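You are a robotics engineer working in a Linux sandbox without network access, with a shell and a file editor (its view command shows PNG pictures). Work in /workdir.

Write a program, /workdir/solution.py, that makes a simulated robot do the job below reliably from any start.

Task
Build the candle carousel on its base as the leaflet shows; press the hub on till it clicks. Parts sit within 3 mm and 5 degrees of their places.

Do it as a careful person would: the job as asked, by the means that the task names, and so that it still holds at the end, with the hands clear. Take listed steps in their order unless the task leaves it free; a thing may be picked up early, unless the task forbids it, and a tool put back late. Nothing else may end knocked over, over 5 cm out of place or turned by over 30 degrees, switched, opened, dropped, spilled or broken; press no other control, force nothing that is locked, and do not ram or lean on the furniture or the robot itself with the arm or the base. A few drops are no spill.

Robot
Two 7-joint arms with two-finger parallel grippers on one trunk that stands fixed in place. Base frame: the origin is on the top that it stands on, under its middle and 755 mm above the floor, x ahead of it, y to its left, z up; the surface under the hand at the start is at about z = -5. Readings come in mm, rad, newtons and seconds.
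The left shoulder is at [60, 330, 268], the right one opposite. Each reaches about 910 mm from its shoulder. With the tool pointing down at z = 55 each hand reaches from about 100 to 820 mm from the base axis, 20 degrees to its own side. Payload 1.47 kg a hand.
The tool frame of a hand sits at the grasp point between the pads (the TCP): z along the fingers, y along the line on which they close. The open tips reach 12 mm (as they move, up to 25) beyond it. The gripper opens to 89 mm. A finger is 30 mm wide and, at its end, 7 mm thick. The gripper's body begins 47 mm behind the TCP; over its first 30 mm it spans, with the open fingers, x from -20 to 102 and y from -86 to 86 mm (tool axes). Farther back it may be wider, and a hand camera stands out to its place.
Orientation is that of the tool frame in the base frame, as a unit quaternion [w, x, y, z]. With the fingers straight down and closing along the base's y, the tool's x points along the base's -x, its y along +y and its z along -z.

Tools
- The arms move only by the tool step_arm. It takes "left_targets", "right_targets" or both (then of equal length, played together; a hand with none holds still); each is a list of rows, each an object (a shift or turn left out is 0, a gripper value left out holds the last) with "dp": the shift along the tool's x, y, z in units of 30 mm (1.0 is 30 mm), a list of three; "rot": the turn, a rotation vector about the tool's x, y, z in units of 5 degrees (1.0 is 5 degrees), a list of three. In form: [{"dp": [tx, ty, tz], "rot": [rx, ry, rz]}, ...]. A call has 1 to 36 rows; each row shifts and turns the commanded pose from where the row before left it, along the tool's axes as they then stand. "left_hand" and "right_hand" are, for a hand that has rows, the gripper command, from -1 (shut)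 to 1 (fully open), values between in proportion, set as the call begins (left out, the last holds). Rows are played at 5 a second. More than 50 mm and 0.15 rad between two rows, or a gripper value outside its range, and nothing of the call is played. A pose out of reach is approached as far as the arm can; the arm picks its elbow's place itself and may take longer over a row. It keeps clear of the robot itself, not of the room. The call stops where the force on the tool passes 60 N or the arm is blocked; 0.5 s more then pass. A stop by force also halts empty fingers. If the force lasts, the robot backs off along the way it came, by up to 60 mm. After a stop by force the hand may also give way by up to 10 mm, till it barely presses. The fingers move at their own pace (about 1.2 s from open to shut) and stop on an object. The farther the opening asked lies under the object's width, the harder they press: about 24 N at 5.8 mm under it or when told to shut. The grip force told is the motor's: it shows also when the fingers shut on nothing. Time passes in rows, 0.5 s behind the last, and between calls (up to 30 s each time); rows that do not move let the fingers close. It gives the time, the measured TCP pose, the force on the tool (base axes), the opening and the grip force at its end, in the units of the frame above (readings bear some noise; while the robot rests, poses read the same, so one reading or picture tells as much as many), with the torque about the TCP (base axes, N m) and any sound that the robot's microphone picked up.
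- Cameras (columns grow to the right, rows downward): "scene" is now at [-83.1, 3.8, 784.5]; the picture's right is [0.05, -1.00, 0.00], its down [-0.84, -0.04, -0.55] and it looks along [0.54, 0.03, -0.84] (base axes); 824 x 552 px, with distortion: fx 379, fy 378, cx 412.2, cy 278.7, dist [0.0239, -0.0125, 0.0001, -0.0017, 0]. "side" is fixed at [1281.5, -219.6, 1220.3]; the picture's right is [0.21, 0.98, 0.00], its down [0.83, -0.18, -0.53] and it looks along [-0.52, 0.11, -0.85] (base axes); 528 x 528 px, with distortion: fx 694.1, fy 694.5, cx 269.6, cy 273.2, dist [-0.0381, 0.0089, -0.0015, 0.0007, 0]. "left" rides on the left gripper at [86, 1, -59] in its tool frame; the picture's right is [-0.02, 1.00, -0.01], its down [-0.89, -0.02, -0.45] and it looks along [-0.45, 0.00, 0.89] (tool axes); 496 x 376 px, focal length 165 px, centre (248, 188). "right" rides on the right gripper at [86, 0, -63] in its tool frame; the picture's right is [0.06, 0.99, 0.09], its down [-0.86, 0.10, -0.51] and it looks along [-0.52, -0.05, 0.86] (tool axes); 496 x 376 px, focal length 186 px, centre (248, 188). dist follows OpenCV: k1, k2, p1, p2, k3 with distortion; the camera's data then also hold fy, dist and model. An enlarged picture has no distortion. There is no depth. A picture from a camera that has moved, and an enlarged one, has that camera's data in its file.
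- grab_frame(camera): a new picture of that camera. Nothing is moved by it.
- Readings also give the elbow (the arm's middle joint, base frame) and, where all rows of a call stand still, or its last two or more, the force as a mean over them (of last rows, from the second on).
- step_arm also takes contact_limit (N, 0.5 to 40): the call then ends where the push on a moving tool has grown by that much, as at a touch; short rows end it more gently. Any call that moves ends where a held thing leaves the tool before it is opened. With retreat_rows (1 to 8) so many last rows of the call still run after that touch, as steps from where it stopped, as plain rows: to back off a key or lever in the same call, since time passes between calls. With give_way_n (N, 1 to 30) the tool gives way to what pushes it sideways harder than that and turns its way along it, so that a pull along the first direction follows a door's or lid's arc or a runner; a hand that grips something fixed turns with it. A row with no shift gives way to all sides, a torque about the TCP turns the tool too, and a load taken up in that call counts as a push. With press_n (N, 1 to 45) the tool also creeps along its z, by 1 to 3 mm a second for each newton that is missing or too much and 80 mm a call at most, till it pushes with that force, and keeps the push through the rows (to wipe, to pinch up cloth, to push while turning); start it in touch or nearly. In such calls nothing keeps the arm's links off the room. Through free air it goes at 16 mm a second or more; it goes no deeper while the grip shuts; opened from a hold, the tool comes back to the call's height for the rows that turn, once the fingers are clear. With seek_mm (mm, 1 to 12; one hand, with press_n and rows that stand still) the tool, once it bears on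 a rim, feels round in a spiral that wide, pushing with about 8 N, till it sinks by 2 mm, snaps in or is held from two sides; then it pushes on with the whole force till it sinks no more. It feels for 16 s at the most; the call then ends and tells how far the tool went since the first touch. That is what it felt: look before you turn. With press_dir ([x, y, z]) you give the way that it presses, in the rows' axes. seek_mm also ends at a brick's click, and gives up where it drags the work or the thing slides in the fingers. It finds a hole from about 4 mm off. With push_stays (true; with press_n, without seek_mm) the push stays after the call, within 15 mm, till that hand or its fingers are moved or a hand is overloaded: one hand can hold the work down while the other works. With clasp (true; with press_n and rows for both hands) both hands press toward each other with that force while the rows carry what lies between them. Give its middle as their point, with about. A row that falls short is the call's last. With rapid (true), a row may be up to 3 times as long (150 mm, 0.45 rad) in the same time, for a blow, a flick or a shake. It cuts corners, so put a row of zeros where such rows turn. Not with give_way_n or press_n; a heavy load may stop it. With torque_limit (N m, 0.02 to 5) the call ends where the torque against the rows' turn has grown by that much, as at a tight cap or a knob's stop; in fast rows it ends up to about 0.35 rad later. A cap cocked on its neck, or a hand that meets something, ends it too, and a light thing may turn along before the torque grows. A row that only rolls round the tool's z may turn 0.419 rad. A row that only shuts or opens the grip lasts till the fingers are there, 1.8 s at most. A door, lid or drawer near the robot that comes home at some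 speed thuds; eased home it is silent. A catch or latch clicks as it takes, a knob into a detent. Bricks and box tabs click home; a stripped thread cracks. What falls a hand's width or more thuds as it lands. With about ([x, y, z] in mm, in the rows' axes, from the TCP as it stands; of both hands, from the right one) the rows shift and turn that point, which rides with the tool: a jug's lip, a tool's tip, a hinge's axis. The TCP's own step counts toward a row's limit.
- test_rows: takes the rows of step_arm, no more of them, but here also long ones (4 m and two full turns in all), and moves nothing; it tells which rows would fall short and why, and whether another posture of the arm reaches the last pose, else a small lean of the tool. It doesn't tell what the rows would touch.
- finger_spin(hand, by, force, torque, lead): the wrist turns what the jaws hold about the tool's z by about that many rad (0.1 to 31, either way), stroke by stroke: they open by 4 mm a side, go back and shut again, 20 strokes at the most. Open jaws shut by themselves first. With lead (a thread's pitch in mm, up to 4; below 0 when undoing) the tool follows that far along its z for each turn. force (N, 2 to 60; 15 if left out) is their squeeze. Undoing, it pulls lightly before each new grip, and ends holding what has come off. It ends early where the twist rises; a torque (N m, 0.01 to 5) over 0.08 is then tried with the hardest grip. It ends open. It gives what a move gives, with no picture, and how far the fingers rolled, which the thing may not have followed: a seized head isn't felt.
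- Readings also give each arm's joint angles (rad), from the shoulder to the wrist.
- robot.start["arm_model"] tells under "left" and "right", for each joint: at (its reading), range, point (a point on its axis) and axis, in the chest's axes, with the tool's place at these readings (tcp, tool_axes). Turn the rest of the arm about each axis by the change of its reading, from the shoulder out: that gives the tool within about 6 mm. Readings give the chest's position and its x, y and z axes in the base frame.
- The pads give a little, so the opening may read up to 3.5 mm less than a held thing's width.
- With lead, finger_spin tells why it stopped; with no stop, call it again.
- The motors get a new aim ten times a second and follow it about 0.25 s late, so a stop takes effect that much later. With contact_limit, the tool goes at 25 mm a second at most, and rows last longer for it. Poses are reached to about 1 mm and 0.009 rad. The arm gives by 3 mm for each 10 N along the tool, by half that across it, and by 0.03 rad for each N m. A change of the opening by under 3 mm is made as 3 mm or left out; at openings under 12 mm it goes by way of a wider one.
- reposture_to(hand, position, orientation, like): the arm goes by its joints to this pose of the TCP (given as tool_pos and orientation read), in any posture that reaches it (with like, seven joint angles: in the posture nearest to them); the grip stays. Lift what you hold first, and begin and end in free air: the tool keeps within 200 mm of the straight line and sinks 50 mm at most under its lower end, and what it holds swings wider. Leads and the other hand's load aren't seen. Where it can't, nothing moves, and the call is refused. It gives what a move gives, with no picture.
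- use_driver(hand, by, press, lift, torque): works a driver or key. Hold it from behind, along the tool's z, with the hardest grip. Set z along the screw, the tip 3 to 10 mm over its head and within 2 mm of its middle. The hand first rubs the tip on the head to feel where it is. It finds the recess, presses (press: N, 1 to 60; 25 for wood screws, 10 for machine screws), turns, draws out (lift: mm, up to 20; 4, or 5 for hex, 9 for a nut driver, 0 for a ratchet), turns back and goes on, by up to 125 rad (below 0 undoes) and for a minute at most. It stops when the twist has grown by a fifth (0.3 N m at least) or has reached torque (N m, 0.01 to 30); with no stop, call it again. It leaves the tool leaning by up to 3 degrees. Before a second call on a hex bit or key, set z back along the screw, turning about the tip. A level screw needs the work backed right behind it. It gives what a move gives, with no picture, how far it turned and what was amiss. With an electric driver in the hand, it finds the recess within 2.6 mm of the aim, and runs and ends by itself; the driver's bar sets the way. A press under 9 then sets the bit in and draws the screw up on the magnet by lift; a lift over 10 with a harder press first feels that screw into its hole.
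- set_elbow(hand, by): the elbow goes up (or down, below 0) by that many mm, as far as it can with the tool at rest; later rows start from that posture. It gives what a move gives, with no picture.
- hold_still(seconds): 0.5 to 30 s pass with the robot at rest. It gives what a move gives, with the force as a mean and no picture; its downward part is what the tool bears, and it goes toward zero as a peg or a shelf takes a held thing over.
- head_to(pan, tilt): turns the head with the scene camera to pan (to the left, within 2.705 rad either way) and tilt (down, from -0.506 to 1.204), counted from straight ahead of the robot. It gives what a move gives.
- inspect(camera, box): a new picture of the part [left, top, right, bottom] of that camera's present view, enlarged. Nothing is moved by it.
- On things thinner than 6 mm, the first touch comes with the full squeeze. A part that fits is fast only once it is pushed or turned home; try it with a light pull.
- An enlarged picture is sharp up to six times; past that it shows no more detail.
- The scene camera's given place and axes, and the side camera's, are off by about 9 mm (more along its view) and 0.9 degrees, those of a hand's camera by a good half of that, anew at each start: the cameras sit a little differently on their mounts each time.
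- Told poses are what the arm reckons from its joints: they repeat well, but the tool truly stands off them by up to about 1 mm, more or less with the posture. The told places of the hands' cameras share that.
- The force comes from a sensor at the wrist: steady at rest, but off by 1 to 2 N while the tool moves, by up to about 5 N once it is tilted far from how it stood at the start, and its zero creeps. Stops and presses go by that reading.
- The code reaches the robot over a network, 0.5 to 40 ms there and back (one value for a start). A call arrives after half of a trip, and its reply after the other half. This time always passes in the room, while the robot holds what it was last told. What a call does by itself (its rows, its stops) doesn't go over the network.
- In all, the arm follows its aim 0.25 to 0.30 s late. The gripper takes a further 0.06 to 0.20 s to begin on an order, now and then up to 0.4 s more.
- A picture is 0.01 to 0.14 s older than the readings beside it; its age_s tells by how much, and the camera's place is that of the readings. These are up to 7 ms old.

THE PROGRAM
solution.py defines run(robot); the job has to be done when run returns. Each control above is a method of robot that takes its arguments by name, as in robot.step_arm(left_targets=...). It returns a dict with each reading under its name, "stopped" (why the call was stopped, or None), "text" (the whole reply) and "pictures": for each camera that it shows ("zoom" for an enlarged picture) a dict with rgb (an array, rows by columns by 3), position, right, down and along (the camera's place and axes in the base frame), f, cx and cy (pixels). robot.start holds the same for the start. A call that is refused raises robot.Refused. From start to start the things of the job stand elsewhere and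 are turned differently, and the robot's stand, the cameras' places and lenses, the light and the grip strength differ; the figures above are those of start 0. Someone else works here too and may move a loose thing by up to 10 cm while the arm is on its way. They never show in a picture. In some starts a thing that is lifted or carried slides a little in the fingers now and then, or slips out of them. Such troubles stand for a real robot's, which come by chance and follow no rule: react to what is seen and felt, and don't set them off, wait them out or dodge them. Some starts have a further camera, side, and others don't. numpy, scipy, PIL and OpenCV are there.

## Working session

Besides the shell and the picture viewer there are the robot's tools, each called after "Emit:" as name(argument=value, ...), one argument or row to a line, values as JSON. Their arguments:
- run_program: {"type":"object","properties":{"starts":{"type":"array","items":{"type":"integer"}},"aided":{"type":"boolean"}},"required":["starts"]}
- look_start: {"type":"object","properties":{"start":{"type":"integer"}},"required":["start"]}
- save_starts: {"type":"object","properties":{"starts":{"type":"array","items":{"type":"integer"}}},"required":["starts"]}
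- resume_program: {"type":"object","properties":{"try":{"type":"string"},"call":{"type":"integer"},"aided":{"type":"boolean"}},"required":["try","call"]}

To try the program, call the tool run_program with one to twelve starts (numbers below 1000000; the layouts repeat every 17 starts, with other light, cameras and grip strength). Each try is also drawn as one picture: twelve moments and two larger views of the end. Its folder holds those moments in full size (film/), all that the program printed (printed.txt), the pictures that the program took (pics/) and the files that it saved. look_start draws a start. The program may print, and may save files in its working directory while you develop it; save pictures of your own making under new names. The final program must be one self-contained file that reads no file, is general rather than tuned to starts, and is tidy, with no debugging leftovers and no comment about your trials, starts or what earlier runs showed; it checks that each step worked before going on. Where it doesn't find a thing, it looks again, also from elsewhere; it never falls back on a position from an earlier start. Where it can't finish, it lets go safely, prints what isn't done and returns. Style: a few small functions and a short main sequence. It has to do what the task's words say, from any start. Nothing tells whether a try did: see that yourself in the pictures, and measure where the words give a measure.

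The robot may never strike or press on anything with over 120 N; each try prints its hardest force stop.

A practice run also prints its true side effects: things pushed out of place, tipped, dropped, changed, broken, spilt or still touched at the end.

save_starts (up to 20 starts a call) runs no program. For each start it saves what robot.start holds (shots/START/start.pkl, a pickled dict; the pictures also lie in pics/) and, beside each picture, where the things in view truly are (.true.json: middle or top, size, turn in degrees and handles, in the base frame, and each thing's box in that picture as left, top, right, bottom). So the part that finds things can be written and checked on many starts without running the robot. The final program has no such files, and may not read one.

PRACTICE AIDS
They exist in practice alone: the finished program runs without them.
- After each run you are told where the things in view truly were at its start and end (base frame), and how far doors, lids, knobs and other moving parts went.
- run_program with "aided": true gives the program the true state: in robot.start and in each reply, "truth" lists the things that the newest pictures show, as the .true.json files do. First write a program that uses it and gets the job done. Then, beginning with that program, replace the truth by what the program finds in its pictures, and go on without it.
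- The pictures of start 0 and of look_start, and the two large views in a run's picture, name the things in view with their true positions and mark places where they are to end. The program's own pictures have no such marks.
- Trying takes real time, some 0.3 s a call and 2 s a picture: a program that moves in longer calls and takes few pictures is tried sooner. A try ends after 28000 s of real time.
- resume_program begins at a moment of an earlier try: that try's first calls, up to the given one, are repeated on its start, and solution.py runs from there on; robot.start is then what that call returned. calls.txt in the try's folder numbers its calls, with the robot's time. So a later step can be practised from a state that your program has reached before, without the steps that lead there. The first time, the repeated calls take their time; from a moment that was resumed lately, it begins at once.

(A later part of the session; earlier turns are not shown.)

```bash
cd /workdir/dev/src; cat g_*.py
```

```text
# ---------------------------------------------------------------- finding things

TABLE = np.array([0.0, -900.0]), np.array([950.0, 650.0])
BORNE_OUT = 0.37


def picture(shop, camera, box):
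    zoom = shop.robot.inspect(camera=camera.name, box=box)['pictures']['zoom']
    view = view_of(zoom, [arm.balls() for arm in shop.arms])
    view.pose = pose_of(camera.bias) @ view.pose @ camera.mount
    return view


def hand_picture(shop, arm, point, radius):
    arm.rest()
    return picture(shop, arm.camera, arm.camera.box_round(arm.pose, point, radius))


def head_picture(shop, point, radius):
    return picture(shop, shop.head, shop.head.box_round(STILL, point, radius))


def head_tiles(shop, margin=150):
    """Enlarged pictures from the head that cover the mat and so much of the table round it."""
    park(shop, *shop.arms)
    mat, whole = shop.the('mat'), shop.head.whole
    border = mat.shape.corners + np.sign(mat.shape.corners) * (margin, margin, 0)
    pixels = np.clip(whole.project(place_points(mat.pose, border)), 0, whole.size)
    low, high, size = pixels.min(0), pixels.max(0), whole.size // 3
    counts = np.ceil((high - low) / (size - 6)).astype(int)
    starts = [np.linspace(a, max(a, b), n).astype(int) for a, b, n in zip(low, high - size, counts)]
    return [picture(shop, shop.head, np.r_[corner, corner + size].tolist()) for corner in itertools.product(*starts)]


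def look(shop, arm, thing, radius, reach=250, earlier=(), roll_weight=0.0, steep=(15, 35, 50)):
    """A picture by the hand camera, from a side that shows the thing well and differs from the earlier ones."""
    sides = np.array([pose_of(thing.middle) @ turn('z', round_) @ turn('y', off) @ shift(z=reach) @ turn('x', 180)
                      for off in steep for round_ in range(0, 360, 30)])
    skin = place_points(thing.pose, thing.shape.skin)
    screens = [other for other in shop.besides(thing) if other.kind not in ('mat', 'holder')]
    costs = np.array([8 * np.any([other.hides(side[:3, 3], skin) for other in screens], 0).mean()
                      + sum(max(0, 55 - degrees_between(side[:3, 2], thing.middle - view.eye)) / 8 for view in earlier)
                      for side in sides])
    cameras = (sides[:, None] @ np.array([turn('z', roll) for roll in range(0, 360, 45)])).reshape(-1, 4, 4)
    tools = cameras @ inv(arm.camera.offset)
    joints, strains = postures(shop, arm, tools)
    costs = np.repeat(costs, 8) + strains + abs(joints - arm.joints) @ (0.5, 0.5, 0.3, 0.3, 0.3, 0.3, 0.25)
    for view in earlier:
        costs += roll_weight * np.maximum(0, 2 - norm(rotation_vector(inv(view.pose) @ cameras), axis=1))
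    rows = np.flatnonzero(np.isfinite(costs))
    costs[rows] += 3 * crowding(shop.gaps(*arm.hand_at(tools[rows], OPEN), shop.things) - shop.wary, 18, 10)
    best = costs.argmin()
    if not np.isfinite(costs[best]):
        raise Setback(f'the {arm.side} hand cannot get a look at the {thing.kind}')
    travel(shop, arm, joints[best], tools[best])
    if arm.gap < OPEN - 5 and not arm.load:
        arm.set_gap(OPEN)
    return hand_picture(shop, arm, thing.middle, radius)


def find_mat(views, floor):
    above = from_above(views, floor, *TABLE, 3.0)
    mask = (likeness(above.level(1.5)[0], 'mat') > 0.8).astype(np.uint8)
    count, labels, sizes, _ = cv2.connectedComponentsWithStats(cv2.morphologyEx(mask, cv2.MORPH_OPEN, np.ones((3, 3))))
    if count < 2:
        raise Setback('the mat is not to be seen')
    points = floor_grid(floor, *TABLE, 3.0)[labels == 1 + sizes[1:, cv2.CC_STAT_AREA].argmax()]
    (x, y), (length, width), angle = cv2.minAreaRect(points[:, :2].astype(np.float32))
    if length < width:
        length, width, angle = width, length, angle + 90
    shape = Shape(('mat', box(-length / 2, length / 2, -width / 2, width / 2, -MAT_THICKNESS, 0)))
    return Thing('mat', shift(x, y, floor) @ turn('z', angle), shape)


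def find_large(shop, kind, views, floor):
    """The base on the mat or the easel beside it, in the head's pictures."""
    mat, chart = shop.the('mat'), Chart(views, floor, *TABLE, slack=6.0)
    candidates = [thing for thing in chart.search(kind, 60, mat.middle, 450)
                  if (mat.shape.gaps(mat.local(thing.pose[None, :3, 3]))[0] > 50) == (kind == 'easel')][:8]
    for thing in candidates:
        fit([thing], views, leeway((12, 12, 6), (0, 0, 12)), 12)
        thing.score = agreement(thing, views, reach=2)
    if not any(thing.score > 0.3 for thing in candidates):
        raise Setback(f'the {kind} is not to be seen')
    return max(candidates, key=lambda thing: thing.score)


def spot_parts(shop, views, wanted, centre, reach, least, anyhow=False):
    """Parts of the wanted kinds that pictures from one place show besides the known things."""
    low, high = centre[:2] - reach - 100, centre[:2] + reach + 100
    low, high = np.maximum(low, TABLE[0] - 50), np.minimum(high, TABLE[1] + 50)
    known = [thing for thing in shop.things if thing.kind != 'mat']
    chart = Chart(views, shop.floor, low, high, known)
    candidates = [thing for kind, count in wanted.items() if count > 0
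                  for thing in chart.search(kind, 6 + 4 * count, centre, reach, anyhow)]
    return pick_out(candidates, from_above(views, shop.floor, low, high, 0.75), known, least)


def take_stock(shop, views):
    """Notes the parts that the head sees: first the plain ones, then those partly hidden."""
    for least in 0.55, 0.45:
        wanted = {kind: count - sum(thing.kind == kind for thing in shop.things) for kind, count in PARTS.items()}
        for thing in spot_parts(shop, views, wanted, shop.the('mat').middle, 500, least):
            if wanted[thing.kind] > 0:
                wanted[thing.kind] -= 1
                shop.things.append(thing)


def find_bumps(shop, views):
    """Where nothing should be put down: the grey holders on the mat, and the trestles under the beam."""
    mat, level = shop.the('mat'), shop.floor + 12
    rgb, ground = from_above(views, level, *TABLE, 3.0).rgb, floor_grid(level, *TABLE, 3.0)
    grey = likeness(rgb, 'grey') - likeness(rgb, 'mat') > 0.5
    grey &= (abs(mat.local(ground)) < mat.shape.corners.max(0) - 25)[..., :2].all(2)
    for thing in shop.besides(mat):
        grey[grey] = ~thing.shape.crossed(thing.local(views[0].eye), thing.local(ground[grey]), 1.1).any(1)
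    blobs = cv2.morphologyEx(grey.astype(np.uint8), cv2.MORPH_OPEN, np.ones((3, 3)))
    count, labels = cv2.connectedComponents(blobs)
    feet = [ground[labels == label].mean(0) - (0, 0, 12) for label in range(1, count)]
    return [*(Thing('bump', pose_of(foot, mat.pose[:3, :3])) for foot in feet),
            *(Thing('trestles', beam.pose) for beam in shop.loose('beam'))]


def is_new(shop, thing):
    return all(norm(other.middle - thing.middle) > 0.4 * thing.shape.radius + 6
               for other in shop.things if other.kind == thing.kind)


def find_peg(shop, vane, views):
    """The vane or its like upside down. Only the peg tells them apart, and one that points down may be hidden."""
    def likelihood(way):
        evidence = support([way], views, shop.things, 1) - support([Thing('pegless vane', way.pose)], views, shop.things, 1)
        tip = place_points(way.pose, (0, 0, -14))
        return (max(evidence, 0) + 3 if tilt_of(way.pose) < 70 else evidence) - 6 * (tip[2] < shop.floor_at(tip) - 5)

    return max(vane, vane.copy(vane.pose @ stem_roll(180)), key=likelihood)


def find_holes(shop, part, views):
    """The round part, turned about its axis so that its holes are where they are seen."""
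    ways = [part.copy(part.pose @ turn('z', angle)) for angle in range(0, PERIODS.get(part.kind, 360), 6)]
    return max(ways, key=lambda way: support([way.holes()], views, [part, *shop.things], 2.5))


def locate(shop, guess, views, heights=(0,), anyhow=False):
    """The pose near the guess that the close views bear out best, searched for at these heights."""
    middle, candidates = guess.middle, [guess.copy()]
    for view, height in itertools.product(views, heights):
        chart = Chart([view], shop.floor_at(middle) + height, middle[:2] - 220, middle[:2] + 220)
        candidates += chart.search(guess.kind, 6, middle, 25, anyhow)
    best = max(candidates, key=lambda thing: settle(thing, views, shop.things, 9) * is_new(shop, thing))
    variants = [best.copy(best.pose @ stem_roll(roll)) for roll in ((0, 180, -25, 25) if best.kind == 'vane' else (0,))]
    best = max(variants, key=lambda thing: settle(thing, views, shop.things, 4))
    if best.kind in ('vane', 'turntable', 'hub'):
        best = (find_peg if best.kind == 'vane' else find_holes)(shop, best, views)
        settle(best, views, shop.things, 2)
    return best


def refit_neighbours(shop, part, views):
    """Corrects the things near the part from the same close views, and adds the holders that they show."""
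    charts = [Chart([view], shop.floor, part.middle[:2] - 220, part.middle[:2] + 220) for view in views]
    holders = [Thing('holder', bump.pose) for bump in shop.uneven if bump.kind == 'bump']
    holders += [holder for chart in charts for holder in chart.search('holder', 3, part.middle, 60)]
    for thing in [*shop.besides(part, shop.the('base'), shop.the('easel'), *shop.built), *holders]:
        if thing.kind == 'mat':
            fit([thing], views, leeway((6, 6, 0), 0), 8, shop.things)
        elif any(view.shows(thing.middle) for view in views):
            moved = thing.copy()
            if settle(moved, views, shop.besides(thing), 8) > BORNE_OUT:
                thing.pose = moved.pose
                if thing in holders and is_new(shop, thing):
                    shop.things.append(thing)


def study(shop, guess):
    """Looks closely at a supposed part from two sides; returns it with those views if it is there."""
    if guess not in shop.things:
        shop.things.append(guess)
    arm, views = shop.arms_by_distance(guess)[0], []
    for _ in range(2):
        views.append(look(shop, arm, guess, max(75, guess.shape.radius + 30), earlier=views))
    shop.things.remove(guess)
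    part = locate(shop, guess, views)
    if part.score < 0.6:
        leaning = locate(shop, guess, views, (0, 15, 30, 45), anyhow=True)
        part = leaning if leaning.score > max(part.score + 0.05, BORNE_OUT + 0.1) else part
    if part.score < BORNE_OUT or not is_new(shop, part):
        return None, views
    part.failures = guess.failures
    shop.things.append(part)
    refit_neighbours(shop, part, views)
    return part, views


def sweep_points(shop):
    """Places all over the mat and the table round it."""
    mat = shop.the('mat')
    points = place_points(mat.pose, [(x, y, 0) for y in (0, -200, 200, -400, 400) for x in range(-500, 501, 250)])
    return [point for point in points if point[0] > 100 and min(norm(a.shoulder - point) for a in shop.arms) < 850]


def guesses(shop, kind):
    """Where a part of the kind may be: as known, as the head now sees it, and as the hands see it."""
    base = shop.the('base')
    yield from sorted(shop.loose(kind), key=lambda t: (t.failures, tilt_of(t.pose) > 8, distance(t.pose, base.pose)))
    tiles = head_tiles(shop, 400)
    for anyhow in False, True:
        yield from spot_parts(shop, tiles, {kind: 15}, shop.the('mat').middle, 450 if anyhow else 650, 0.3, anyhow)[:3]
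    for point in sweep_points(shop):
        spot_ = Thing('holder', pose_of(point))
        try:
            view = look(shop, shop.arms_by_distance(spot_)[0], spot_, 170, reach=380)
        except Setback:
            continue
        yield from spot_parts(shop, [view], {kind: 4}, point, 170, 0.42)[:1]


def find_part(shop, kind):
    for guess in guesses(shop, kind):
        try:
            part, views = study(shop, guess)
        except Setback:
            shop.things = shop.besides(guess)
            continue
        if part:
            return part, views
    raise Hopeless(f'no loose {kind} is to be seen')


def calibrate(shop, arm, errors):
    """Finds how the hand camera truly sits, from several views of the base; returns where this hand has the base."""
    base, views = shop.the('base'), []
    for reach in 330, 260, 190, 260, 190, 330:
        try:
            views.append(look(shop, arm, base, 125, reach, views, roll_weight=1.5))
        except Setback:
            continue
        if len(views) == 2:
            fit([base], views, errors, 25)
    mount = STILL
    for reach in 14, 3:
        mount = mount @ fit([base], views, errors, reach, shop.things, mount_errors=leeway((5, 5, 9), 0.7))
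    if len(views) < 3 or min(agreement(base, [view], shop.things, 2) for view in views) < BORNE_OUT:
        raise Setback(f'the {arm.side} camera does not show the base where it should be')
    arm.camera.mount = arm.camera.mount @ mount
    return base.pose[:3, 3]


def calibrate_hands(shop):
    """Sets both hand cameras right, and makes the arms agree on where the base is."""
    base = shop.the('base')
    near, far = shop.arms_by_distance(base)
    places = calibrate(shop, near, leeway(15, (0, 0, 3))), calibrate(shop, far, leeway(1, (0, 0, 0.3)))
    if norm(np.subtract(*places)) > 4:
        raise Setback('the hands do not agree on where the base is')
    base.pose = pose_of(np.mean(places, 0), base.pose[:3, :3])
    for arm, place in zip((near, far), places):
        arm.camera.bias += base.pose[:3, 3] - place
    shop.floor = base.pose[2, 3]


def aim_head(shop, things, view, errors, reach):
    """Corrects the head camera so that the things, whose places are known, appear where they are."""
    shop.head.mount = shop.head.mount @ fit(things, [view], leeway(0, 0), reach, shop.things, mount_errors=errors)


def calibrate_head(shop, seen):
    """Sets the head camera right, which has seen the base at that pose."""
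    base = shop.the('base')
    park(shop, *shop.arms)
    view = head_picture(shop, place_points(seen, base.shape.middle), 130)
    rays = unit(place_points(inv(view.pose), [seen[:3, 3], base.pose[:3, 3]]))
    shop.head.mount = twist(np.r_[0, 0, 0, np.cross(*rays)])
    view.pose = view.pose @ shop.head.mount
    aim_head(shop, [base], view, leeway((7, 7, 12), 0.9), 8)


def find_bench(shop):
    """Finds the mat, the base and the easel as the head sees them; returns its pictures."""
    height, width, _ = shop.robot.start['pictures']['scene']['rgb'].shape
    shop.head = Camera('scene', shop.robot.inspect(camera='scene', box=[0, 0, width, height])['pictures']['zoom'])
    shop.things, shop.wary = [find_mat([shop.head.whole], shop.floor)], WARY
    tiles = head_tiles(shop)
    shop.things.append(find_large(shop, 'base', tiles, shop.floor))
    shop.things.append(find_large(shop, 'easel', [shop.head.whole, *tiles], shop.floor - MAT_THICKNESS))
    return tiles


def take_bearings(shop):
    """Finds what stands on the table, sets the cameras right by the base, and then notes the parts afresh."""
    tiles = find_bench(shop)
    base, easel = shop.the('base'), shop.the('easel')
    take_stock(shop, tiles)
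    seen = base.pose
    calibrate_hands(shop)
    calibrate_head(shop, seen)
    for tile in tiles:
        tile.pose = tile.pose @ shop.head.mount
    easel.pose = pose_of((base.pose - seen)[:3, 3]) @ easel.pose
    easel.pose[2, 3] += shop.floor - MAT_THICKNESS - place_points(easel.pose, easel.shape.corners)[:, 2].min()
    fit([easel], tiles, leeway((12, 12, 0), (0, 0, 3)), 14)
    shop.things, shop.wary = [find_mat(tiles, shop.floor), base, easel], 0.0
    take_stock(shop, tiles)
    shop.uneven = find_bumps(shop, tiles)


def survey(shop):
    """Takes the bearings, with the head turned otherwise if that fails."""
    for arm in shop.arms:
        arm.swing(PARKED)
    for pan, tilt in (-0.1, 1.05), (0.05, 1.0), (-0.3, 1.1), (0.2, 1.15):
        try:
            park(shop, *shop.arms)
            shop.robot.head_to(pan=pan, tilt=tilt)
            return take_bearings(shop)
        except Setback as setback:
            print(f'Setback: {setback}.')
    raise Hopeless('the work place cannot be made out')
```

```bash
cd /workdir/dev/src; cat h_*.py
```

```text
# ---------------------------------------------------------------- choosing a grip

Grip = collections.namedtuple('Grip', 'pose point width early cost')
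Plan = collections.namedtuple('Plan', 'cost arm grip tool', defaults=(None, None, None))
PLAY, BACK, LIFT, HOVER, DROP = 9, 65, 60, 12, 4
# The opening to ask for where a full squeeze would crush the part.
GENTLE = {'tealight': 34.2}
# The rim of a seat that the pads never meet, and that of one which a grip is not meant for.
CLEAR, BARRED = -99, 999


def grip_at(point, width, rim, pitch=0, depth=5.0, low=0.0, spin=0, roll=0, cost=0.0):
    """The pads meet the part at a point that lies depth behind their tips and low beside their middle.

    Where they reach below the rim of the seat, the part is let go that much early.
    """
    point = np.array(point if np.ndim(point) else (0, 0, point), float)
    pose = (pose_of(point) @ turn('z', spin) @ turn('y', 180) @ turn('x', roll) @ turn('y', pitch)
            @ shift(low * np.sign(pitch), 0, depth - finger_tip(width)))
    sunk = (depth - 3.5) * np.cos(np.radians(pitch)) + (12 - low) * np.sin(np.radians(abs(pitch))) + 3.5
    early = max(0.0, rim + 1.5 + sunk - point[2])
    return Grip(pose, point, width, early, cost + abs(pitch) / 25)


def both_ways(*pitches):
    return sorted({way * pitch for pitch in pitches for way in (-1, 1)})


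def figure_grips(height, width):
    ways = (0, 0), (15, 3), (30, 5), (45, 3), (55, 2), (65, 3), (72, 4), (92, 0)
    return [grip_at(height, width, 11, pitch, 7 if abs(pitch) < 20 else 5, low, cost=0.3 + 0.2 * (pitch > 0))
            for pitch, low in ways for pitch in both_ways(pitch)]


def vane_grips(spin):
    """Grips by the stem, square or askew, and by the peg."""
    seating = [grip_at((20 - abs(pitch) / 15, 0, 6), 12, CLEAR, pitch, depth, spin=spin, roll=roll,
                       cost=spin / 150 + (4 - depth) / 2 + abs(roll) / 5)
               for pitch in both_ways(0, 15, 30) for roll in both_ways(0, 9, 18)
               for depth in (4, 2, 0) if depth or pitch]
    turning = [grip_at((21, 0, 6), 14, BARRED, pitch, depth, spin=spin, roll=roll, cost=abs(wrap(roll, 90)) / 8)
               for roll in both_ways(*range(30, 181, 15)) for pitch, depth in ((0, 4), (0, 2), (20, 1), (-20, 1))]
    by_peg = [grip_at((0, 0, -10), 11, BARRED, pitch, 5, min(7.5, abs(pitch) / 6), spin + 90, 180, cost=2)
              for pitch in both_ways(0, 30, 55, 70, 82, 94)]
    return seating + turning + by_peg


GRIPS = {
    'turntable': [grip_at(81 if abs(pitch) < 60 else 72, 18, 12, pitch, 8, spin=spin)
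                  for pitch in both_ways(0, 15, 30, 62, 75) for spin in range(0, 360, 30)],
    'snowman': figure_grips(21.5, 27) + [grip_at(42, 21, 11, pitch, 6) for pitch in both_ways(0, 15, 30)]
    + [grip_at(47, 21, 11, pitch, 5) for pitch in both_ways(45, 58, 70, 82)]
    + [grip_at(58, 14, BARRED, pitch, 4, 10, cost=4) for pitch in both_ways(60, 92)],
    'fir': figure_grips(23.5, 28) + [grip_at(39.5, 24, 11, pitch, 6, cost=1) for pitch in both_ways(0, 15, 30)],
    'tealight': [grip_at(17.5, 38, 12, pitch, 6 - abs(pitch) / 20, abs(pitch) / 8) for pitch in both_ways(0, 15, 30, 45)]
    + [grip_at(11 + 6 * np.cos(np.radians(pitch)), 38, BARRED, pitch, 4, 10 * np.cos(np.radians(pitch)))
       for pitch in both_ways(65, 90, 120, 135)],
    'post': [grip_at(100, 16, 12, pitch, 10 if abs(pitch) < 50 else 4) for pitch in both_ways(0, 15, 30, 45, 58, 70, 82)]
    + [grip_at(62, 16, BARRED, pitch, 4) for pitch in both_ways(90)],
    'beam': [grip_at((x, 0, 6), 24, CLEAR, pitch, 3.5 - abs(pitch) / 5, cost=abs(x) / 40)
             for x in (-40, 0, 40) for pitch in both_ways(0, 12, 25)]
    + [grip_at((x, 6, 6), 12, BARRED, 0, 4, roll=90) for x in (-30, 30)],
    'hub': [grip_at(27, 17, CLEAR, pitch, 9 - abs(pitch) / 5, spin=spin, cost=abs(pitch) / 25)
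            for pitch in both_ways(0, 12, 25) for spin in (0, 20, 40)]
    + [grip_at(33, 17, CLEAR, 0, 3.5, spin=spin, cost=3) for spin in (0, 20, 40)]
    + [grip_at(8, 74, BARRED, pitch, 8, spin=spin) for pitch in both_ways(45, 70, 90, 110) for spin in range(0, 60, 12)],
    'vane': vane_grips(0) + vane_grips(180),
}
# How each kind may be let go over the mat, as (pitch, roll, height, cost); a leaning one tips over by itself.
RELEASES = {
    'turntable': [(0, 0, 0, 0), (30, 0, 0, 6)], 'snowman': [(0, 0, 0, 0), (96, 0, 0, 6)],
    'fir': [(0, 0, 0, 0), (97, 0, 0, 6)], 'post': [(0, 0, 0, 2), (90, 0, 0, 5)],
    'tealight': [(0, 0, 0, 0), (22, 0, 2, 3), (42, 0, 2, 6), (90, 0, 0, 20)],
    'beam': [(0, 0, 0, 0), (0, 45, 3, 4)], 'hub': [(0, 0, 0, 0), (32, 0, 0, 4), (55, 0, 0, 7), (90, 0, 0, 25)],
    'vane': [(11, -30, 0, 0), (4, 0, 0, 3), (3, -50, 3, 3), (0, 20, 14, 8), (-10, -86, 0, 20), (-8, 95, 2, 26)],
}


def symmetries(kind):
    """The turns that leave a part as it is."""
    turns = [turn('z', angle) for angle in range(0, 360, PERIODS.get(kind, 360) or 15)]
    if kind in ('post', 'beam'):
        middle = pose_of(SHAPES[kind].middle)
        turns += [middle @ turn('x', 180) @ inv(middle) @ way for way in turns]
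    return np.array(turns)


def handling(shop, arm, tools, gap, rise, things):
    """The cost of each tool pose, entered along its axis and left upwards or the reverse.

    Also gives the joint angles at the two ends of that way.
    """
    back, above = tools @ shift(z=-BACK), shift(z=rise) @ tools
    cost = np.where(tools[:, 2, 2] < -0.1, 1 + tools[:, 2, 2], np.inf)
    for stop in tools, tools @ shift(z=-15), tools @ shift(z=-35), back, shift(z=rise / 2) @ tools, above:
        rows = np.flatnonzero(np.isfinite(cost))
        cost[rows] += crowding(shop.gaps(*arm.hand_at(stop[rows], gap), things), 0.3, 3) / 2
    rows, ends = np.flatnonzero(np.isfinite(cost)), np.zeros((2, len(tools), 7))
    joints, strains = postures(shop, arm, tools[rows])
    cost[rows] += strains
    for end, stop in zip(ends, (back, above)):
        end[rows], reached = arm.solve(stop[rows], joints)
        cost[rows] += strain(shop, arm, end[rows], reached) / 2
    return cost, *ends


def grip_costs(shop, arm, part, poses, grips, rise, raised=0.0):
    """For each pose of the part and each grip: the least cost of having the hand there, and the hand's pose."""
    tools = np.array(poses)[:, None, None] @ symmetries(part.kind) @ np.array([grip.pose for grip in grips])[:, None]
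    tools[..., 2, 3] += np.reshape(raised, (-1, 1))
    cost, widths = np.zeros(tools.shape[:3]), np.array([grip.width for grip in grips])
    for width in set(widths):
        some = tools[:, widths == width]
        cost[:, widths == width] = handling(shop, arm, some.reshape(-1, 4, 4), width + PLAY, rise,
                                            shop.besides(part))[0].reshape(some.shape[:3])
    return cost.min(2), np.take_along_axis(tools, cost.argmin(2)[..., None, None, None], 2)[:, :, 0]


def ways_to_take(shop, arm, part):
    """A plan for each grip with which the arm can take the part as it lies."""
    grips = GRIPS[part.kind]
    costs, tools = grip_costs(shop, arm, part, [part.pose], grips, LIFT)
    return [Plan(cost + grip.cost + arm.parked + shop.whim(part), arm, grip, tool)
            for cost, grip, tool in zip(costs[0], grips, tools[0]) if np.isfinite(cost)]


def seating_costs(shop, arm, part, grips):
    """For each grip, the least cost of putting the part into a free seat."""
    parent, seats = free_seats(shop, part.kind)
    early, rise = np.array([grip.early for grip in grips]), ENTRIES[part.kind] + HOVER
    return grip_costs(shop, arm, part, [parent.pose @ seat for seat in seats], grips, rise, early)[0].min(0) + early / 4


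def cheapest(plans):
    return min((plan for plan in plans if np.isfinite(plan.cost)), key=lambda plan: plan.cost, default=Plan(np.inf))


def plan_direct(shop, part, takes):
    """The best of the ways to take the part for going straight to a seat."""
    takes = {arm: [plan for plan in plans if plan.grip.early < ENTRIES[part.kind] - 3] for arm, plans in takes.items()}
    return cheapest(plan._replace(cost=plan.cost + cost) for arm, plans in takes.items() if plans
                    for plan, cost in zip(plans, seating_costs(shop, arm, part, [plan.grip for plan in plans])))


def plan_with_turn(shop, part, takes):
    """The same with the rotor turned first, and by how much."""
    angle, plans = rotor_angle(shop), {}
    for by in 40, -40, 80, -80, 120, -120, 160, -160:
        set_rotor(shop, angle + by)
        plans[by] = plan_direct(shop, part, takes)
    set_rotor(shop, angle)
    by = min(plans, key=lambda key: plans[key].cost + abs(key) / 100)
    return plans[by], by


def free_spots(shop, part, count):
    """Places on the mat with room for the part, well apart, each with its cost."""
    mat = shop.the('mat')
    length, width, _ = mat.shape.corners.max(0) - max(40, 0.8 * part.shape.radius)
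    local = np.array([(x, y, 0) for x in np.arange(-length, length, 20) for y in np.linspace(-width, width, 9)])
    points = place_points(mat.pose, local)
    column, size = points[:, None] + [(0, 0, 10), (0, 0, 40), (0, 0, 100)], part.shape.radius + 20
    room = shop.gaps(column, np.full(3, size), shop.besides(part, mat) + shop.uneven)[:, 1:].min(1)
    costs = (norm(points - shop.the('base').middle, axis=1) / 25 + abs(local[:, 1]) / 10 + np.maximum(10 - room, 0)) / 8
    spots = []
    for row in costs.argsort():
        if len(spots) < count and room[row] > -0.6 * size and all(norm(points[row] - other) > 100 for other, _ in spots):
            spots.append((points[row], costs[row]))
    return spots


def lying_places(shop, part, releases):
    """Poses in which the part could be left on the mat, with what each costs."""
    places, costs = [], []
    for (point, spot_cost), (pitch, roll, height, cost) in itertools.product(free_spots(shop, part, 3), releases):
        for yaw in range(0, 360 if pitch or roll else PERIODS.get(part.kind, 360) or 1, 40):
            places.append(shift(z=height) @ pose_of(point) @ turn('z', yaw) @ resting(part.kind, pitch, roll))
            costs.append(spot_cost + cost + shop.whim(part))
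    if not places:
        raise Setback(f'there is no room to put the {part.kind} down')
    skins = place_points(np.array(places), part.shape.skin)
    gaps = shop.gaps(skins, np.zeros(skins.shape[1]), shop.besides(part, shop.the('mat')) + shop.uneven)
    return places, costs + crowding(gaps[:, 1:], 4, 8)


def find_blocker(shop, part):
    """The loose part whose going would best let the fingers at this one."""
    everything, costs = shop.things, {}
    for other in shop.besides(part, *shop.built):
        if other.kind in PARTS and norm(other.middle - part.middle) < part.shape.radius + other.shape.radius + 60:
            shop.things = shop.besides(other)
            costs[other] = 4 * other.failures + cheapest(plan for arm in shop.arms for plan in ways_to_take(shop, arm, part)).cost
            shop.things = everything
    if not np.isfinite(min(costs.values(), default=np.inf)):
        raise Setback(f'no grip suits the {part.kind} as it lies')
    return min(costs, key=costs.get)


def plan_detour(shop, part, takes):
    """The best of the ways to take the part for laying it down elsewhere or otherwise."""
    places, costs = lying_places(shop, part, RELEASES[part.kind])
    options = []
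    for plans in takes.values():
        for plan in sorted(plans, key=lambda plan: plan.cost)[:60]:
            layings = grip_costs(shop, plan.arm, part, places, [plan.grip], LIFT, DROP)[0][:, 0] + costs
            options.append(plan._replace(cost=plan.cost + min(layings.min(), 60)))
    return cheapest(options)
```

```bash
cd /workdir/dev/src; cat i_*.py
```

```text
# ---------------------------------------------------------------- watching the carousel

def arrange(shop):
    """Puts the built parts where their seats now are."""
    for part in shop.built:
        part.pose = part.parent.pose @ part.seat


def free_seats(shop, kind):
    """What takes the kind, and its seats that are still empty."""
    _, parent, seats = next(step for step in LEAFLET if step[0] == kind)
    parent = shop.the(parent)
    taken = [part.seat for part in shop.built if part.kind == kind]
    seats = [seat for seat in seats if all(distance(seat, other) > 5 for other in taken)]
    return parent, [seat @ turn('z', angle) for seat in seats for angle in ((0, 180) if kind == 'turntable' else (0,))]


def set_rotor(shop, angle):
    turntable = shop.the('turntable')
    turntable.seat = pose_of(turntable.seat[:3, 3]) @ turn('z', angle)
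    arrange(shop)


def rotor_angle(shop):
    return heading(shop.the('turntable').seat[:, 0])


def rotor_marks(shop):
    """What shows how the rotor is turned."""
    return [part.holes() if part.kind in ('turntable', 'hub') else part
            for part in shop.built if part.kind in ROTOR]


def follow_rotor(shop, views):
    """Finds how the rotor is turned: near how it was or, if the views do not bear that out, all round."""
    @functools.cache
    def likelihood(by):
        set_rotor(shop, before + by)
        return support(rotor_marks(shop), views, shop.things, 2.5) - min(abs(by), 60) / 10

    before = rotor_angle(shop)
    best = max(range(-18, 19, 6), key=likelihood)
    if likelihood(best) < 6 * len(rotor_marks(shop)):
        best = max(range(-180, 180, 6), key=likelihood)
    set_rotor(shop, before + best)
    marks = rotor_marks(shop)
    fit(marks, views, leeway(0.2, (0.1, 0.1, 3)), 3, shop.things, marks[0].pose)
    set_rotor(shop, heading((inv(shop.the('base').pose) @ marks[0].pose)[:, 0]))


def follow_carousel(shop, views, head=None):
    """Brings the place of the base and the turn of the rotor up to date."""
    base = shop.the('base')
    base.pose = shift(z=shop.floor - base.pose[2, 3]) @ base.pose
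    arrange(shop)
    steady = [base, *(part for part in shop.built if part.kind not in ('snowman', 'fir', 'vane'))]
    fit(steady, views, leeway((3, 3, 0.4), (0, 0, 2)), 5, shop.things, base.pose)
    arrange(shop)
    if support(steady, views, shop.things, 1) < 0:
        raise Astray('the carousel is not where it was')
    if head:
        aim_head(shop, steady, head, leeway(1.5, 0.2), 4)
    if shop.built:
        follow_rotor(shop, [*views, head] if head else views)


def refind_carousel(shop):
    """Searches for the base again, after it has not been where it was."""
    base, tiles = shop.the('base'), head_tiles(shop)
    found = find_large(shop, 'base', tiles, shop.floor)
    angle = heading(base.pose[:, 0])
    base.pose = shift(*found.pose[:2, 3], shop.floor) @ turn('z', angle + wrap(heading(found.pose[:, 0]) - angle, 180))
    arrange(shop)
    follow_carousel(shop, tiles)


def misfit(part, pose):
    """How far a part is from a pose, as a share of what is allowed."""
    nearest = min((pose @ way for way in symmetries(part.kind)), key=lambda way: norm(rotation_vector(inv(way) @ part.pose)))
    round_ = PERIODS.get(part.kind) == 0 or part.kind in ('turntable', 'hub')
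    degrees = (degrees_between(nearest[:3, 2], part.pose[:3, 2]) if round_
               else np.degrees(norm(rotation_vector(inv(nearest) @ part.pose))))
    return max(norm(part.middle - part.copy(nearest).middle) / (4 if part.kind == 'vane' else 2.5), degrees / 4.5)


def count_as_built(shop, part, parent, seat):
    angle = heading((inv(parent.pose @ seat) @ part.pose)[:, 0]) if part.kind in ('turntable', 'hub') else 0
    part.parent, part.seat = parent, seat @ turn('z', angle) @ turn('y', VANE_SAG if part.kind == 'vane' else 0)
    shop.built.append(part)
    arrange(shop)


def accept_if_seated(shop, part):
    """Counts a part that was found as built if it sits in one of its seats."""
    parent, seats = free_seats(shop, part.kind)
    seat = min(seats, key=lambda one: misfit(part, parent.pose @ one))
    if misfit(part, parent.pose @ seat) < 1:
        count_as_built(shop, part, parent, seat)
    return part in shop.built


def look_round(shop, thing, count, radius, reach):
    """Pictures of the carousel or a part of it from several sides, some from low down."""
    views = []
    for _ in range(count):
        views.append(look(shop, shop.arms_by_distance(thing)[0], thing, radius, reach, views, steep=(30, 50, 68)))
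    return views


def confirm(shop, part, views):
    """Whether these or better views show a built part in its seat; if not, it counts as loose again."""
    for closer in False, True:
        if closer:
            views = look_round(shop, part, 2, part.shape.radius + 45, 260)
            follow_carousel(shop, views)
        seen = part.copy()
        fit([seen], views, leeway(2, (3, 3, 5)), 4, shop.besides(part))
        if agreement(seen, views, shop.besides(part)) > 0.3 and misfit(seen, part.pose) < 1:
            if part.kind in ('turntable', 'hub'):
                part.seat = part.seat @ turn('z', heading((inv(part.pose) @ seen.pose)[:, 0]))
            arrange(shop)
            return True
    shop.built.remove(part)
    return False


def check_work(shop):
    """Looks the carousel over from all round; whether every built part is still in its seat."""
    whole = Thing('carousel', shop.the('base').pose, Shape(('wood', lathe((80, 30), (80, 170)))))
    views = look_round(shop, whole, 3, 130, 330)
    follow_carousel(shop, views)
    bearing = [part.parent for part in shop.built]
    return all([confirm(shop, part, views) for part in list(shop.built) if part not in bearing])


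# ---------------------------------------------------------------- handling a part

def holds(arm, part, grip):
    return arm.gap > max(grip.width - 6, GENTLE.get(part.kind, 0) + 1.5)


def take_hold(shop, part, plan, views=()):
    """Closes the fingers on the part, after a last look from just above it."""
    arm, gap, relative = plan.arm, plan.grip.width + PLAY, inv(part.pose) @ plan.tool
    _, back, _ = handling(shop, arm, plan.tool[None], gap, LIFT, shop.besides(part))
    arm.set_gap(gap)
    travel(shop, arm, back[0], plan.tool @ shift(z=-BACK))
    view = hand_picture(shop, arm, part.middle, part.shape.radius + 25)
    if part in shop.built:
        follow_carousel(shop, [view])
    else:
        fit([part], [*views, view], leeway(2, 1), 3, shop.things)
        fit([part], [view], leeway((1.5, 1.5, 0.3), 0.2), 2, shop.things, pose_of(part.middle, view.pose[:3, :3]))
    if agreement(part, [view], shop.things) < min(0.35, 0.55 * part.score):
        raise Setback(f'the {part.kind} is no longer where it was')
    tool = part.pose @ relative
    if arm.glide(tool @ shift(z=-12), contact_limit=8) or arm.glide(tool, 2.5, contact_limit=6):
        if distance(arm.pose, tool) > 2:
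            arm.glide(tool @ shift(z=-BACK))
            raise Setback(f'the fingers met something on the way to the {part.kind}')
    arm.set_gap(GENTLE.get(part.kind, 0))
    if not holds(arm, part, plan.grip) or arm.gap > plan.grip.width + 5.5:
        let_go(arm, gap)
        raise Setback(f'the fingers did not get the {part.kind}')


def let_go(arm, gap):
    arm.load = None
    arm.set_gap(gap)
    arm.glide(arm.pose @ shift(z=-12), 4)
    arm.glide(arm.pose @ shift(z=12 - BACK), contact_limit=15)


def check_load(shop, arm):
    if arm.load and not holds(arm, arm.load, arm.grip):
        part, arm.load = arm.load, None
        shop.things.remove(part)
        arm.glide(arm.pose @ shift(z=-30), contact_limit=8)
        raise Fallen(f'the {part.kind} has slipped out of the fingers')


def squared(hold, point):
    """The hold after flat faces of the part have come to lie against the pads."""
    closing = hold[:3, 1]
    face = np.sign(closing) * (abs(closing) == abs(closing).max())
    swing = unit(np.cross(closing, face)) * np.radians(degrees_between(closing, face))
    return twist(np.r_[point, swing]) @ shift(*-point) @ hold


def held_askew(arm):
    return arm.load.kind == 'vane' and arm.gap > 13.5


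def find_in_hand(shop, arm, views):
    """Measures how the part sits in the fingers, where it may have swung or slid; returns how surely."""
    part, tries = arm.load, []
    if part.kind in ('vane', 'beam') and not held_askew(arm):
        part.pose = arm.pose @ inv(squared(arm.hold, arm.grip.point))
    frame = pose_of(place_points(part.pose, arm.grip.point), arm.pose[:3, :3])
    for slide, errors, reach in ((0, leeway((0.8, 0.3, 1.2), (1, 5, 2)), 4), (0, leeway((5, 0.5, 6), (6, 15, 4)), 12),
                                 (12, leeway((5, 0.5, 6), (6, 15, 4)), 12)):
        moved = part.copy(shift(z=-slide) @ part.pose)
        fit([moved], views, errors, reach, shop.besides(part), frame)
        tries.append((agreement(moved, views, shop.besides(part), 0.4) + 0.04 * (not tries), moved.pose))
    score, part.pose = max(tries, key=lambda item: item[0])
    arm.hold = inv(part.pose) @ arm.pose
    return score


def look_at_load(shop, arm):
    check_load(shop, arm)
    return find_in_hand(shop, arm, [hand_picture(shop, arm, arm.load.middle, arm.load.shape.radius + 25)])


def pick_up(shop, part, plan, views):
    """Takes the part and lifts it; whether it then sits in the fingers well enough to be built in."""
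    arm = plan.arm
    take_hold(shop, part, plan, views)
    arm.load, arm.grip, arm.hold = part, plan.grip, inv(part.pose) @ arm.pose
    arm.hold = arm.hold @ shift(y=(inv(arm.hold) @ np.r_[plan.grip.point, 1])[1])
    start = arm.pose
    if not arm.glide(shift(z=18) @ start, 4, contact_limit=15):
        arm.glide(shift(z=LIFT) @ start, 14)
    return look_at_load(shop, arm) > 0.33 and not held_askew(arm)


def carry_over(shop, arm, targets, rise, raised, extra=0.0):
    """Takes the held part to above the best of the targets; returns the pose that it is to get there."""
    part, grip = arm.load, arm.grip._replace(pose=arm.hold)
    costs, tools = grip_costs(shop, arm, part, targets, [grip], rise, raised)
    if not np.isfinite(costs.min()):
        raise Setback(f'the {part.kind} cannot be put there as it is held')
    tool = tools[(costs[:, 0] + extra).argmin(), 0]
    _, _, above = handling(shop, arm, tool[None], grip.width + PLAY, rise, shop.besides(part))
    travel(shop, arm, above[0], shift(z=rise) @ tool)
    check_load(shop, arm)
    return shift(z=-raised) @ tool @ inv(arm.hold)


def lay_down(shop, arm):
    """Leaves the held part on the mat, the right way up if that can be done, else as it hangs."""
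    check_load(shop, arm)
    up = -arm.hold[:3, 2]
    hanging = -np.degrees(np.arcsin(np.clip(up[0], -1, 1))), heading(up[:0:-1]), 3, 50
    places, costs = lying_places(shop, arm.load, [*RELEASES[arm.load.kind], hanging])
    place = carry_over(shop, arm, places, LIFT, DROP, costs)
    look_at_load(shop, arm)
    if not arm.glide(shift(z=8) @ place @ arm.hold, 8, contact_limit=6):
        arm.glide(shift(z=-6) @ place @ arm.hold, 1.3, contact_limit=4)
    let_go(arm, arm.grip.width + PLAY)


def lower_into(shop, arm, seat, nudges):
    """Lowers the held part into its seat, feeling round it where it meets the rim."""
    entry, goal = ENTRIES[arm.load.kind], seat @ arm.hold
    for nudge in nudges:
        mouth = shift(*nudge, entry + 2.5) @ goal
        arm.glide(mouth, 4, contact_limit=8)
        arm.glide(mouth)
        for limit in 4, 8:
            arm.glide(shift(z=goal[2, 3] - 3 - arm.pose[2, 3]) @ arm.pose, 1.3, contact_limit=limit)
            check_load(shop, arm)
            if (arm.pose - goal)[2, 3] < arm.grip.early + 2.5:
                return True
        arm.glide(shift(z=mouth[2, 3] - arm.pose[2, 3]) @ arm.pose, 4)
    return False


def press_home(arm):
    """Presses the hub straight down, harder and harder, till it clicks."""
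    for force in 15, 25, 33, 40, 45:
        if arm.clicked:
            break
        arm.step([{}] * 6, press_n=force, press_dir=(-arm.pose[2, :3]).tolist())
    if not arm.clicked:
        arm.glide(shift(z=ENTRIES['hub'] + HOVER) @ arm.pose, 4)
        raise Setback('the hub has not clicked')


def watch(shop, arm, point, radius):
    """Pictures by the hand and the head, by which the carousel and the held part are brought up to date."""
    own, head = hand_picture(shop, arm, point, radius), head_picture(shop, point, radius + 20)
    check_load(shop, arm)
    follow_carousel(shop, [own], head)
    if arm.load:
        find_in_hand(shop, arm, [own, head])
    return own, head


def hover(shop, arm, radius):
    """Brings the held part over a free seat, once more if it has shifted much; returns its pose in that seat."""
    part = arm.load
    parent, seats = free_seats(shop, part.kind)
    for _ in range(2):
        goal = carry_over(shop, arm, [parent.pose @ seat for seat in seats], ENTRIES[part.kind] + HOVER,
                          arm.grip.early + 1.5)
        seat, planned = inv(parent.pose) @ goal, goal @ arm.hold
        watch(shop, arm, (part.middle + goal[:3, 3]) / 2, radius)
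        if abs(place_points(parent.pose @ seat @ arm.hold - planned, [(0, 0, 20), (0, 0, -60)])).max() < 6:
            break
    return parent.pose @ seat


def insert(shop, arm):
    """Puts the held part into a free seat, and checks that it sits there."""
    part, arm.clicked = arm.load, False
    radius = max(70, part.shape.radius + 25)
    for ring in 0, 0.9, 1.6:
        goal = hover(shop, arm, radius)
        nudges = [(0, 0)] + [turn('z', angle)[:2, 0] * ring for angle in range(0, 360, 60) if ring]
        if lower_into(shop, arm, goal, nudges):
            watch(shop, arm, part.middle, radius)
            if part.kind == 'hub' or misfit(part, shift(z=arm.grip.early) @ goal) < 2.5:
                break
        arm.glide(shift(z=(goal @ arm.hold - arm.pose)[2, 3] + ENTRIES[part.kind] + HOVER) @ arm.pose, 5)
    else:
        raise Setback(f'the {part.kind} does not go in')
    if part.kind == 'hub':
        press_home(arm)
    let_go(arm, arm.grip.width + PLAY)
    parent, seats = free_seats(shop, part.kind)
    count_as_built(shop, part, parent, min(seats, key=lambda seat: norm(parent.pose @ seat - goal)))
    if not confirm(shop, part, watch(shop, arm, part.middle, radius)):
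        raise Setback(f'the {part.kind} does not seem to sit right')


def turn_rotor(shop, by):
    """Turns the rotor by its spindle or, once that is on, by the hub."""
    handle = [part for part in shop.built if part.kind in ('turntable', 'hub')][-1]
    grips, plans = [grip for grip in GRIPS[handle.kind] if grip.pose[2, 2] < -0.999], []
    for arm, grip in itertools.product(shop.arms, grips):
        tools = handle.pose @ symmetries(handle.kind) @ grip.pose
        costs, joints, _ = handling(shop, arm, tools, grip.width + PLAY, LIFT, shop.besides(handle))
        ends = joints[:, 6] - np.radians(by) * (arm.axes[6] @ arm.tool[:3, 2])
        plans += [Plan(cost + grip.cost + arm.parked + abs(end) / 3, arm, grip, tool)
                  for cost, end, tool in zip(costs, ends, tools) if abs(end) < 2.8 and np.isfinite(cost)]
    plan, angle = cheapest(plans), rotor_angle(shop) + by
    if not plan.arm:
        raise Setback('no hand can turn the rotor')
    take_hold(shop, handle, plan)
    plan.arm.glide(plan.arm.pose @ turn('z', rotor_angle(shop) - angle), contact_limit=12)
    set_rotor(shop, angle)
    let_go(plan.arm, plan.grip.width + PLAY)
    follow_carousel(shop, [hand_picture(shop, plan.arm, handle.middle, 110)])


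# ---------------------------------------------------------------- the job

def set_aside(shop, blocker):
    """Moves a loose part that is in the way to a free place."""
    blocker.failures += 1
    part, views = study(shop, blocker)
    if part:
        plan = cheapest(plan for arm in shop.arms for plan in ways_to_take(shop, arm, part))
        if not plan.arm:
            raise Setback(f'no grip suits the {part.kind} that is in the way')
        pick_up(shop, part, plan, views)
        lay_down(shop, plan.arm)


def fit_part(shop, kind):
    """Finds a loose part of the kind and builds it in, or lays it ready for that."""
    part, views = find_part(shop, kind)
    if accept_if_seated(shop, part):
        return
    part.failures += 1
    takes = {arm: ways_to_take(shop, arm, part) for arm in shop.arms}
    if not any(takes.values()):
        return set_aside(shop, find_blocker(shop, part))
    plan, by, direct = plan_direct(shop, part, takes), 0, True
    if plan.cost > 16 and kind in ROTOR and kind != 'turntable':
        turned, angle = plan_with_turn(shop, part, takes)
        plan, by = (turned._replace(cost=turned.cost + 4), angle) if turned.cost + 4 < plan.cost else (plan, 0)
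    if plan.cost > 20 and (detour := plan_detour(shop, part, takes)).cost + 10 < plan.cost:
        plan, by, direct = detour, 0, False
    if by:
        turn_rotor(shop, by)
    if not pick_up(shop, part, plan, views) or not direct:
        return lay_down(shop, plan.arm)
    try:
        insert(shop, plan.arm)
    except Astray:
        refind_carousel(shop)
        insert(shop, plan.arm)


def missing(shop):
    return [kind for kind, count in PARTS.items() for _ in range(count - sum(p.kind == kind for p in shop.built))]


def free_hands(shop):
    """Puts down what a hand still holds."""
    for arm in shop.arms:
        if arm.load:
            lay_down(shop, arm)


def next_move(shop):
    """Does the next thing that the carousel needs; whether it is finished."""
    free_hands(shop)
    if missing(shop):
        fit_part(shop, missing(shop)[0])
    elif abs(wrap(rotor_angle(shop), 180)) > 3:
        turn_rotor(shop, -wrap(rotor_angle(shop), 180))
    else:
        return check_work(shop)
    return False


def build(shop):
    tries, remedy = collections.Counter(), None
    while tries[len(shop.built)] < 12:
        tries[len(shop.built)] += 1
        try:
            if remedy:
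                remedy(shop)
                remedy = None
            if next_move(shop):
                return
        except Setback as setback:
            print(f'Setback: {setback}.')
            remedy = {Astray: refind_carousel, Fallen: check_work}.get(type(setback))
    raise Hopeless('too many setbacks')


def withdraw(shop):
    """Leaves the hands empty and clear of the work."""
    for step in free_hands, free_hands, lambda _: park(shop, *shop.arms):
        try:
            step(shop)
        except Setback as setback:
            print(f'Setback: {setback}.')


def run(robot):
    shop = Shop(robot)
    try:
        survey(shop)
        build(shop)
        print('The carousel is built.')
    except (Setback, Hopeless) as reason:
        print(f'Stopped: {reason}. Not built in: {", ".join(missing(shop)) or "nothing"}.')
    withdraw(shop)
```

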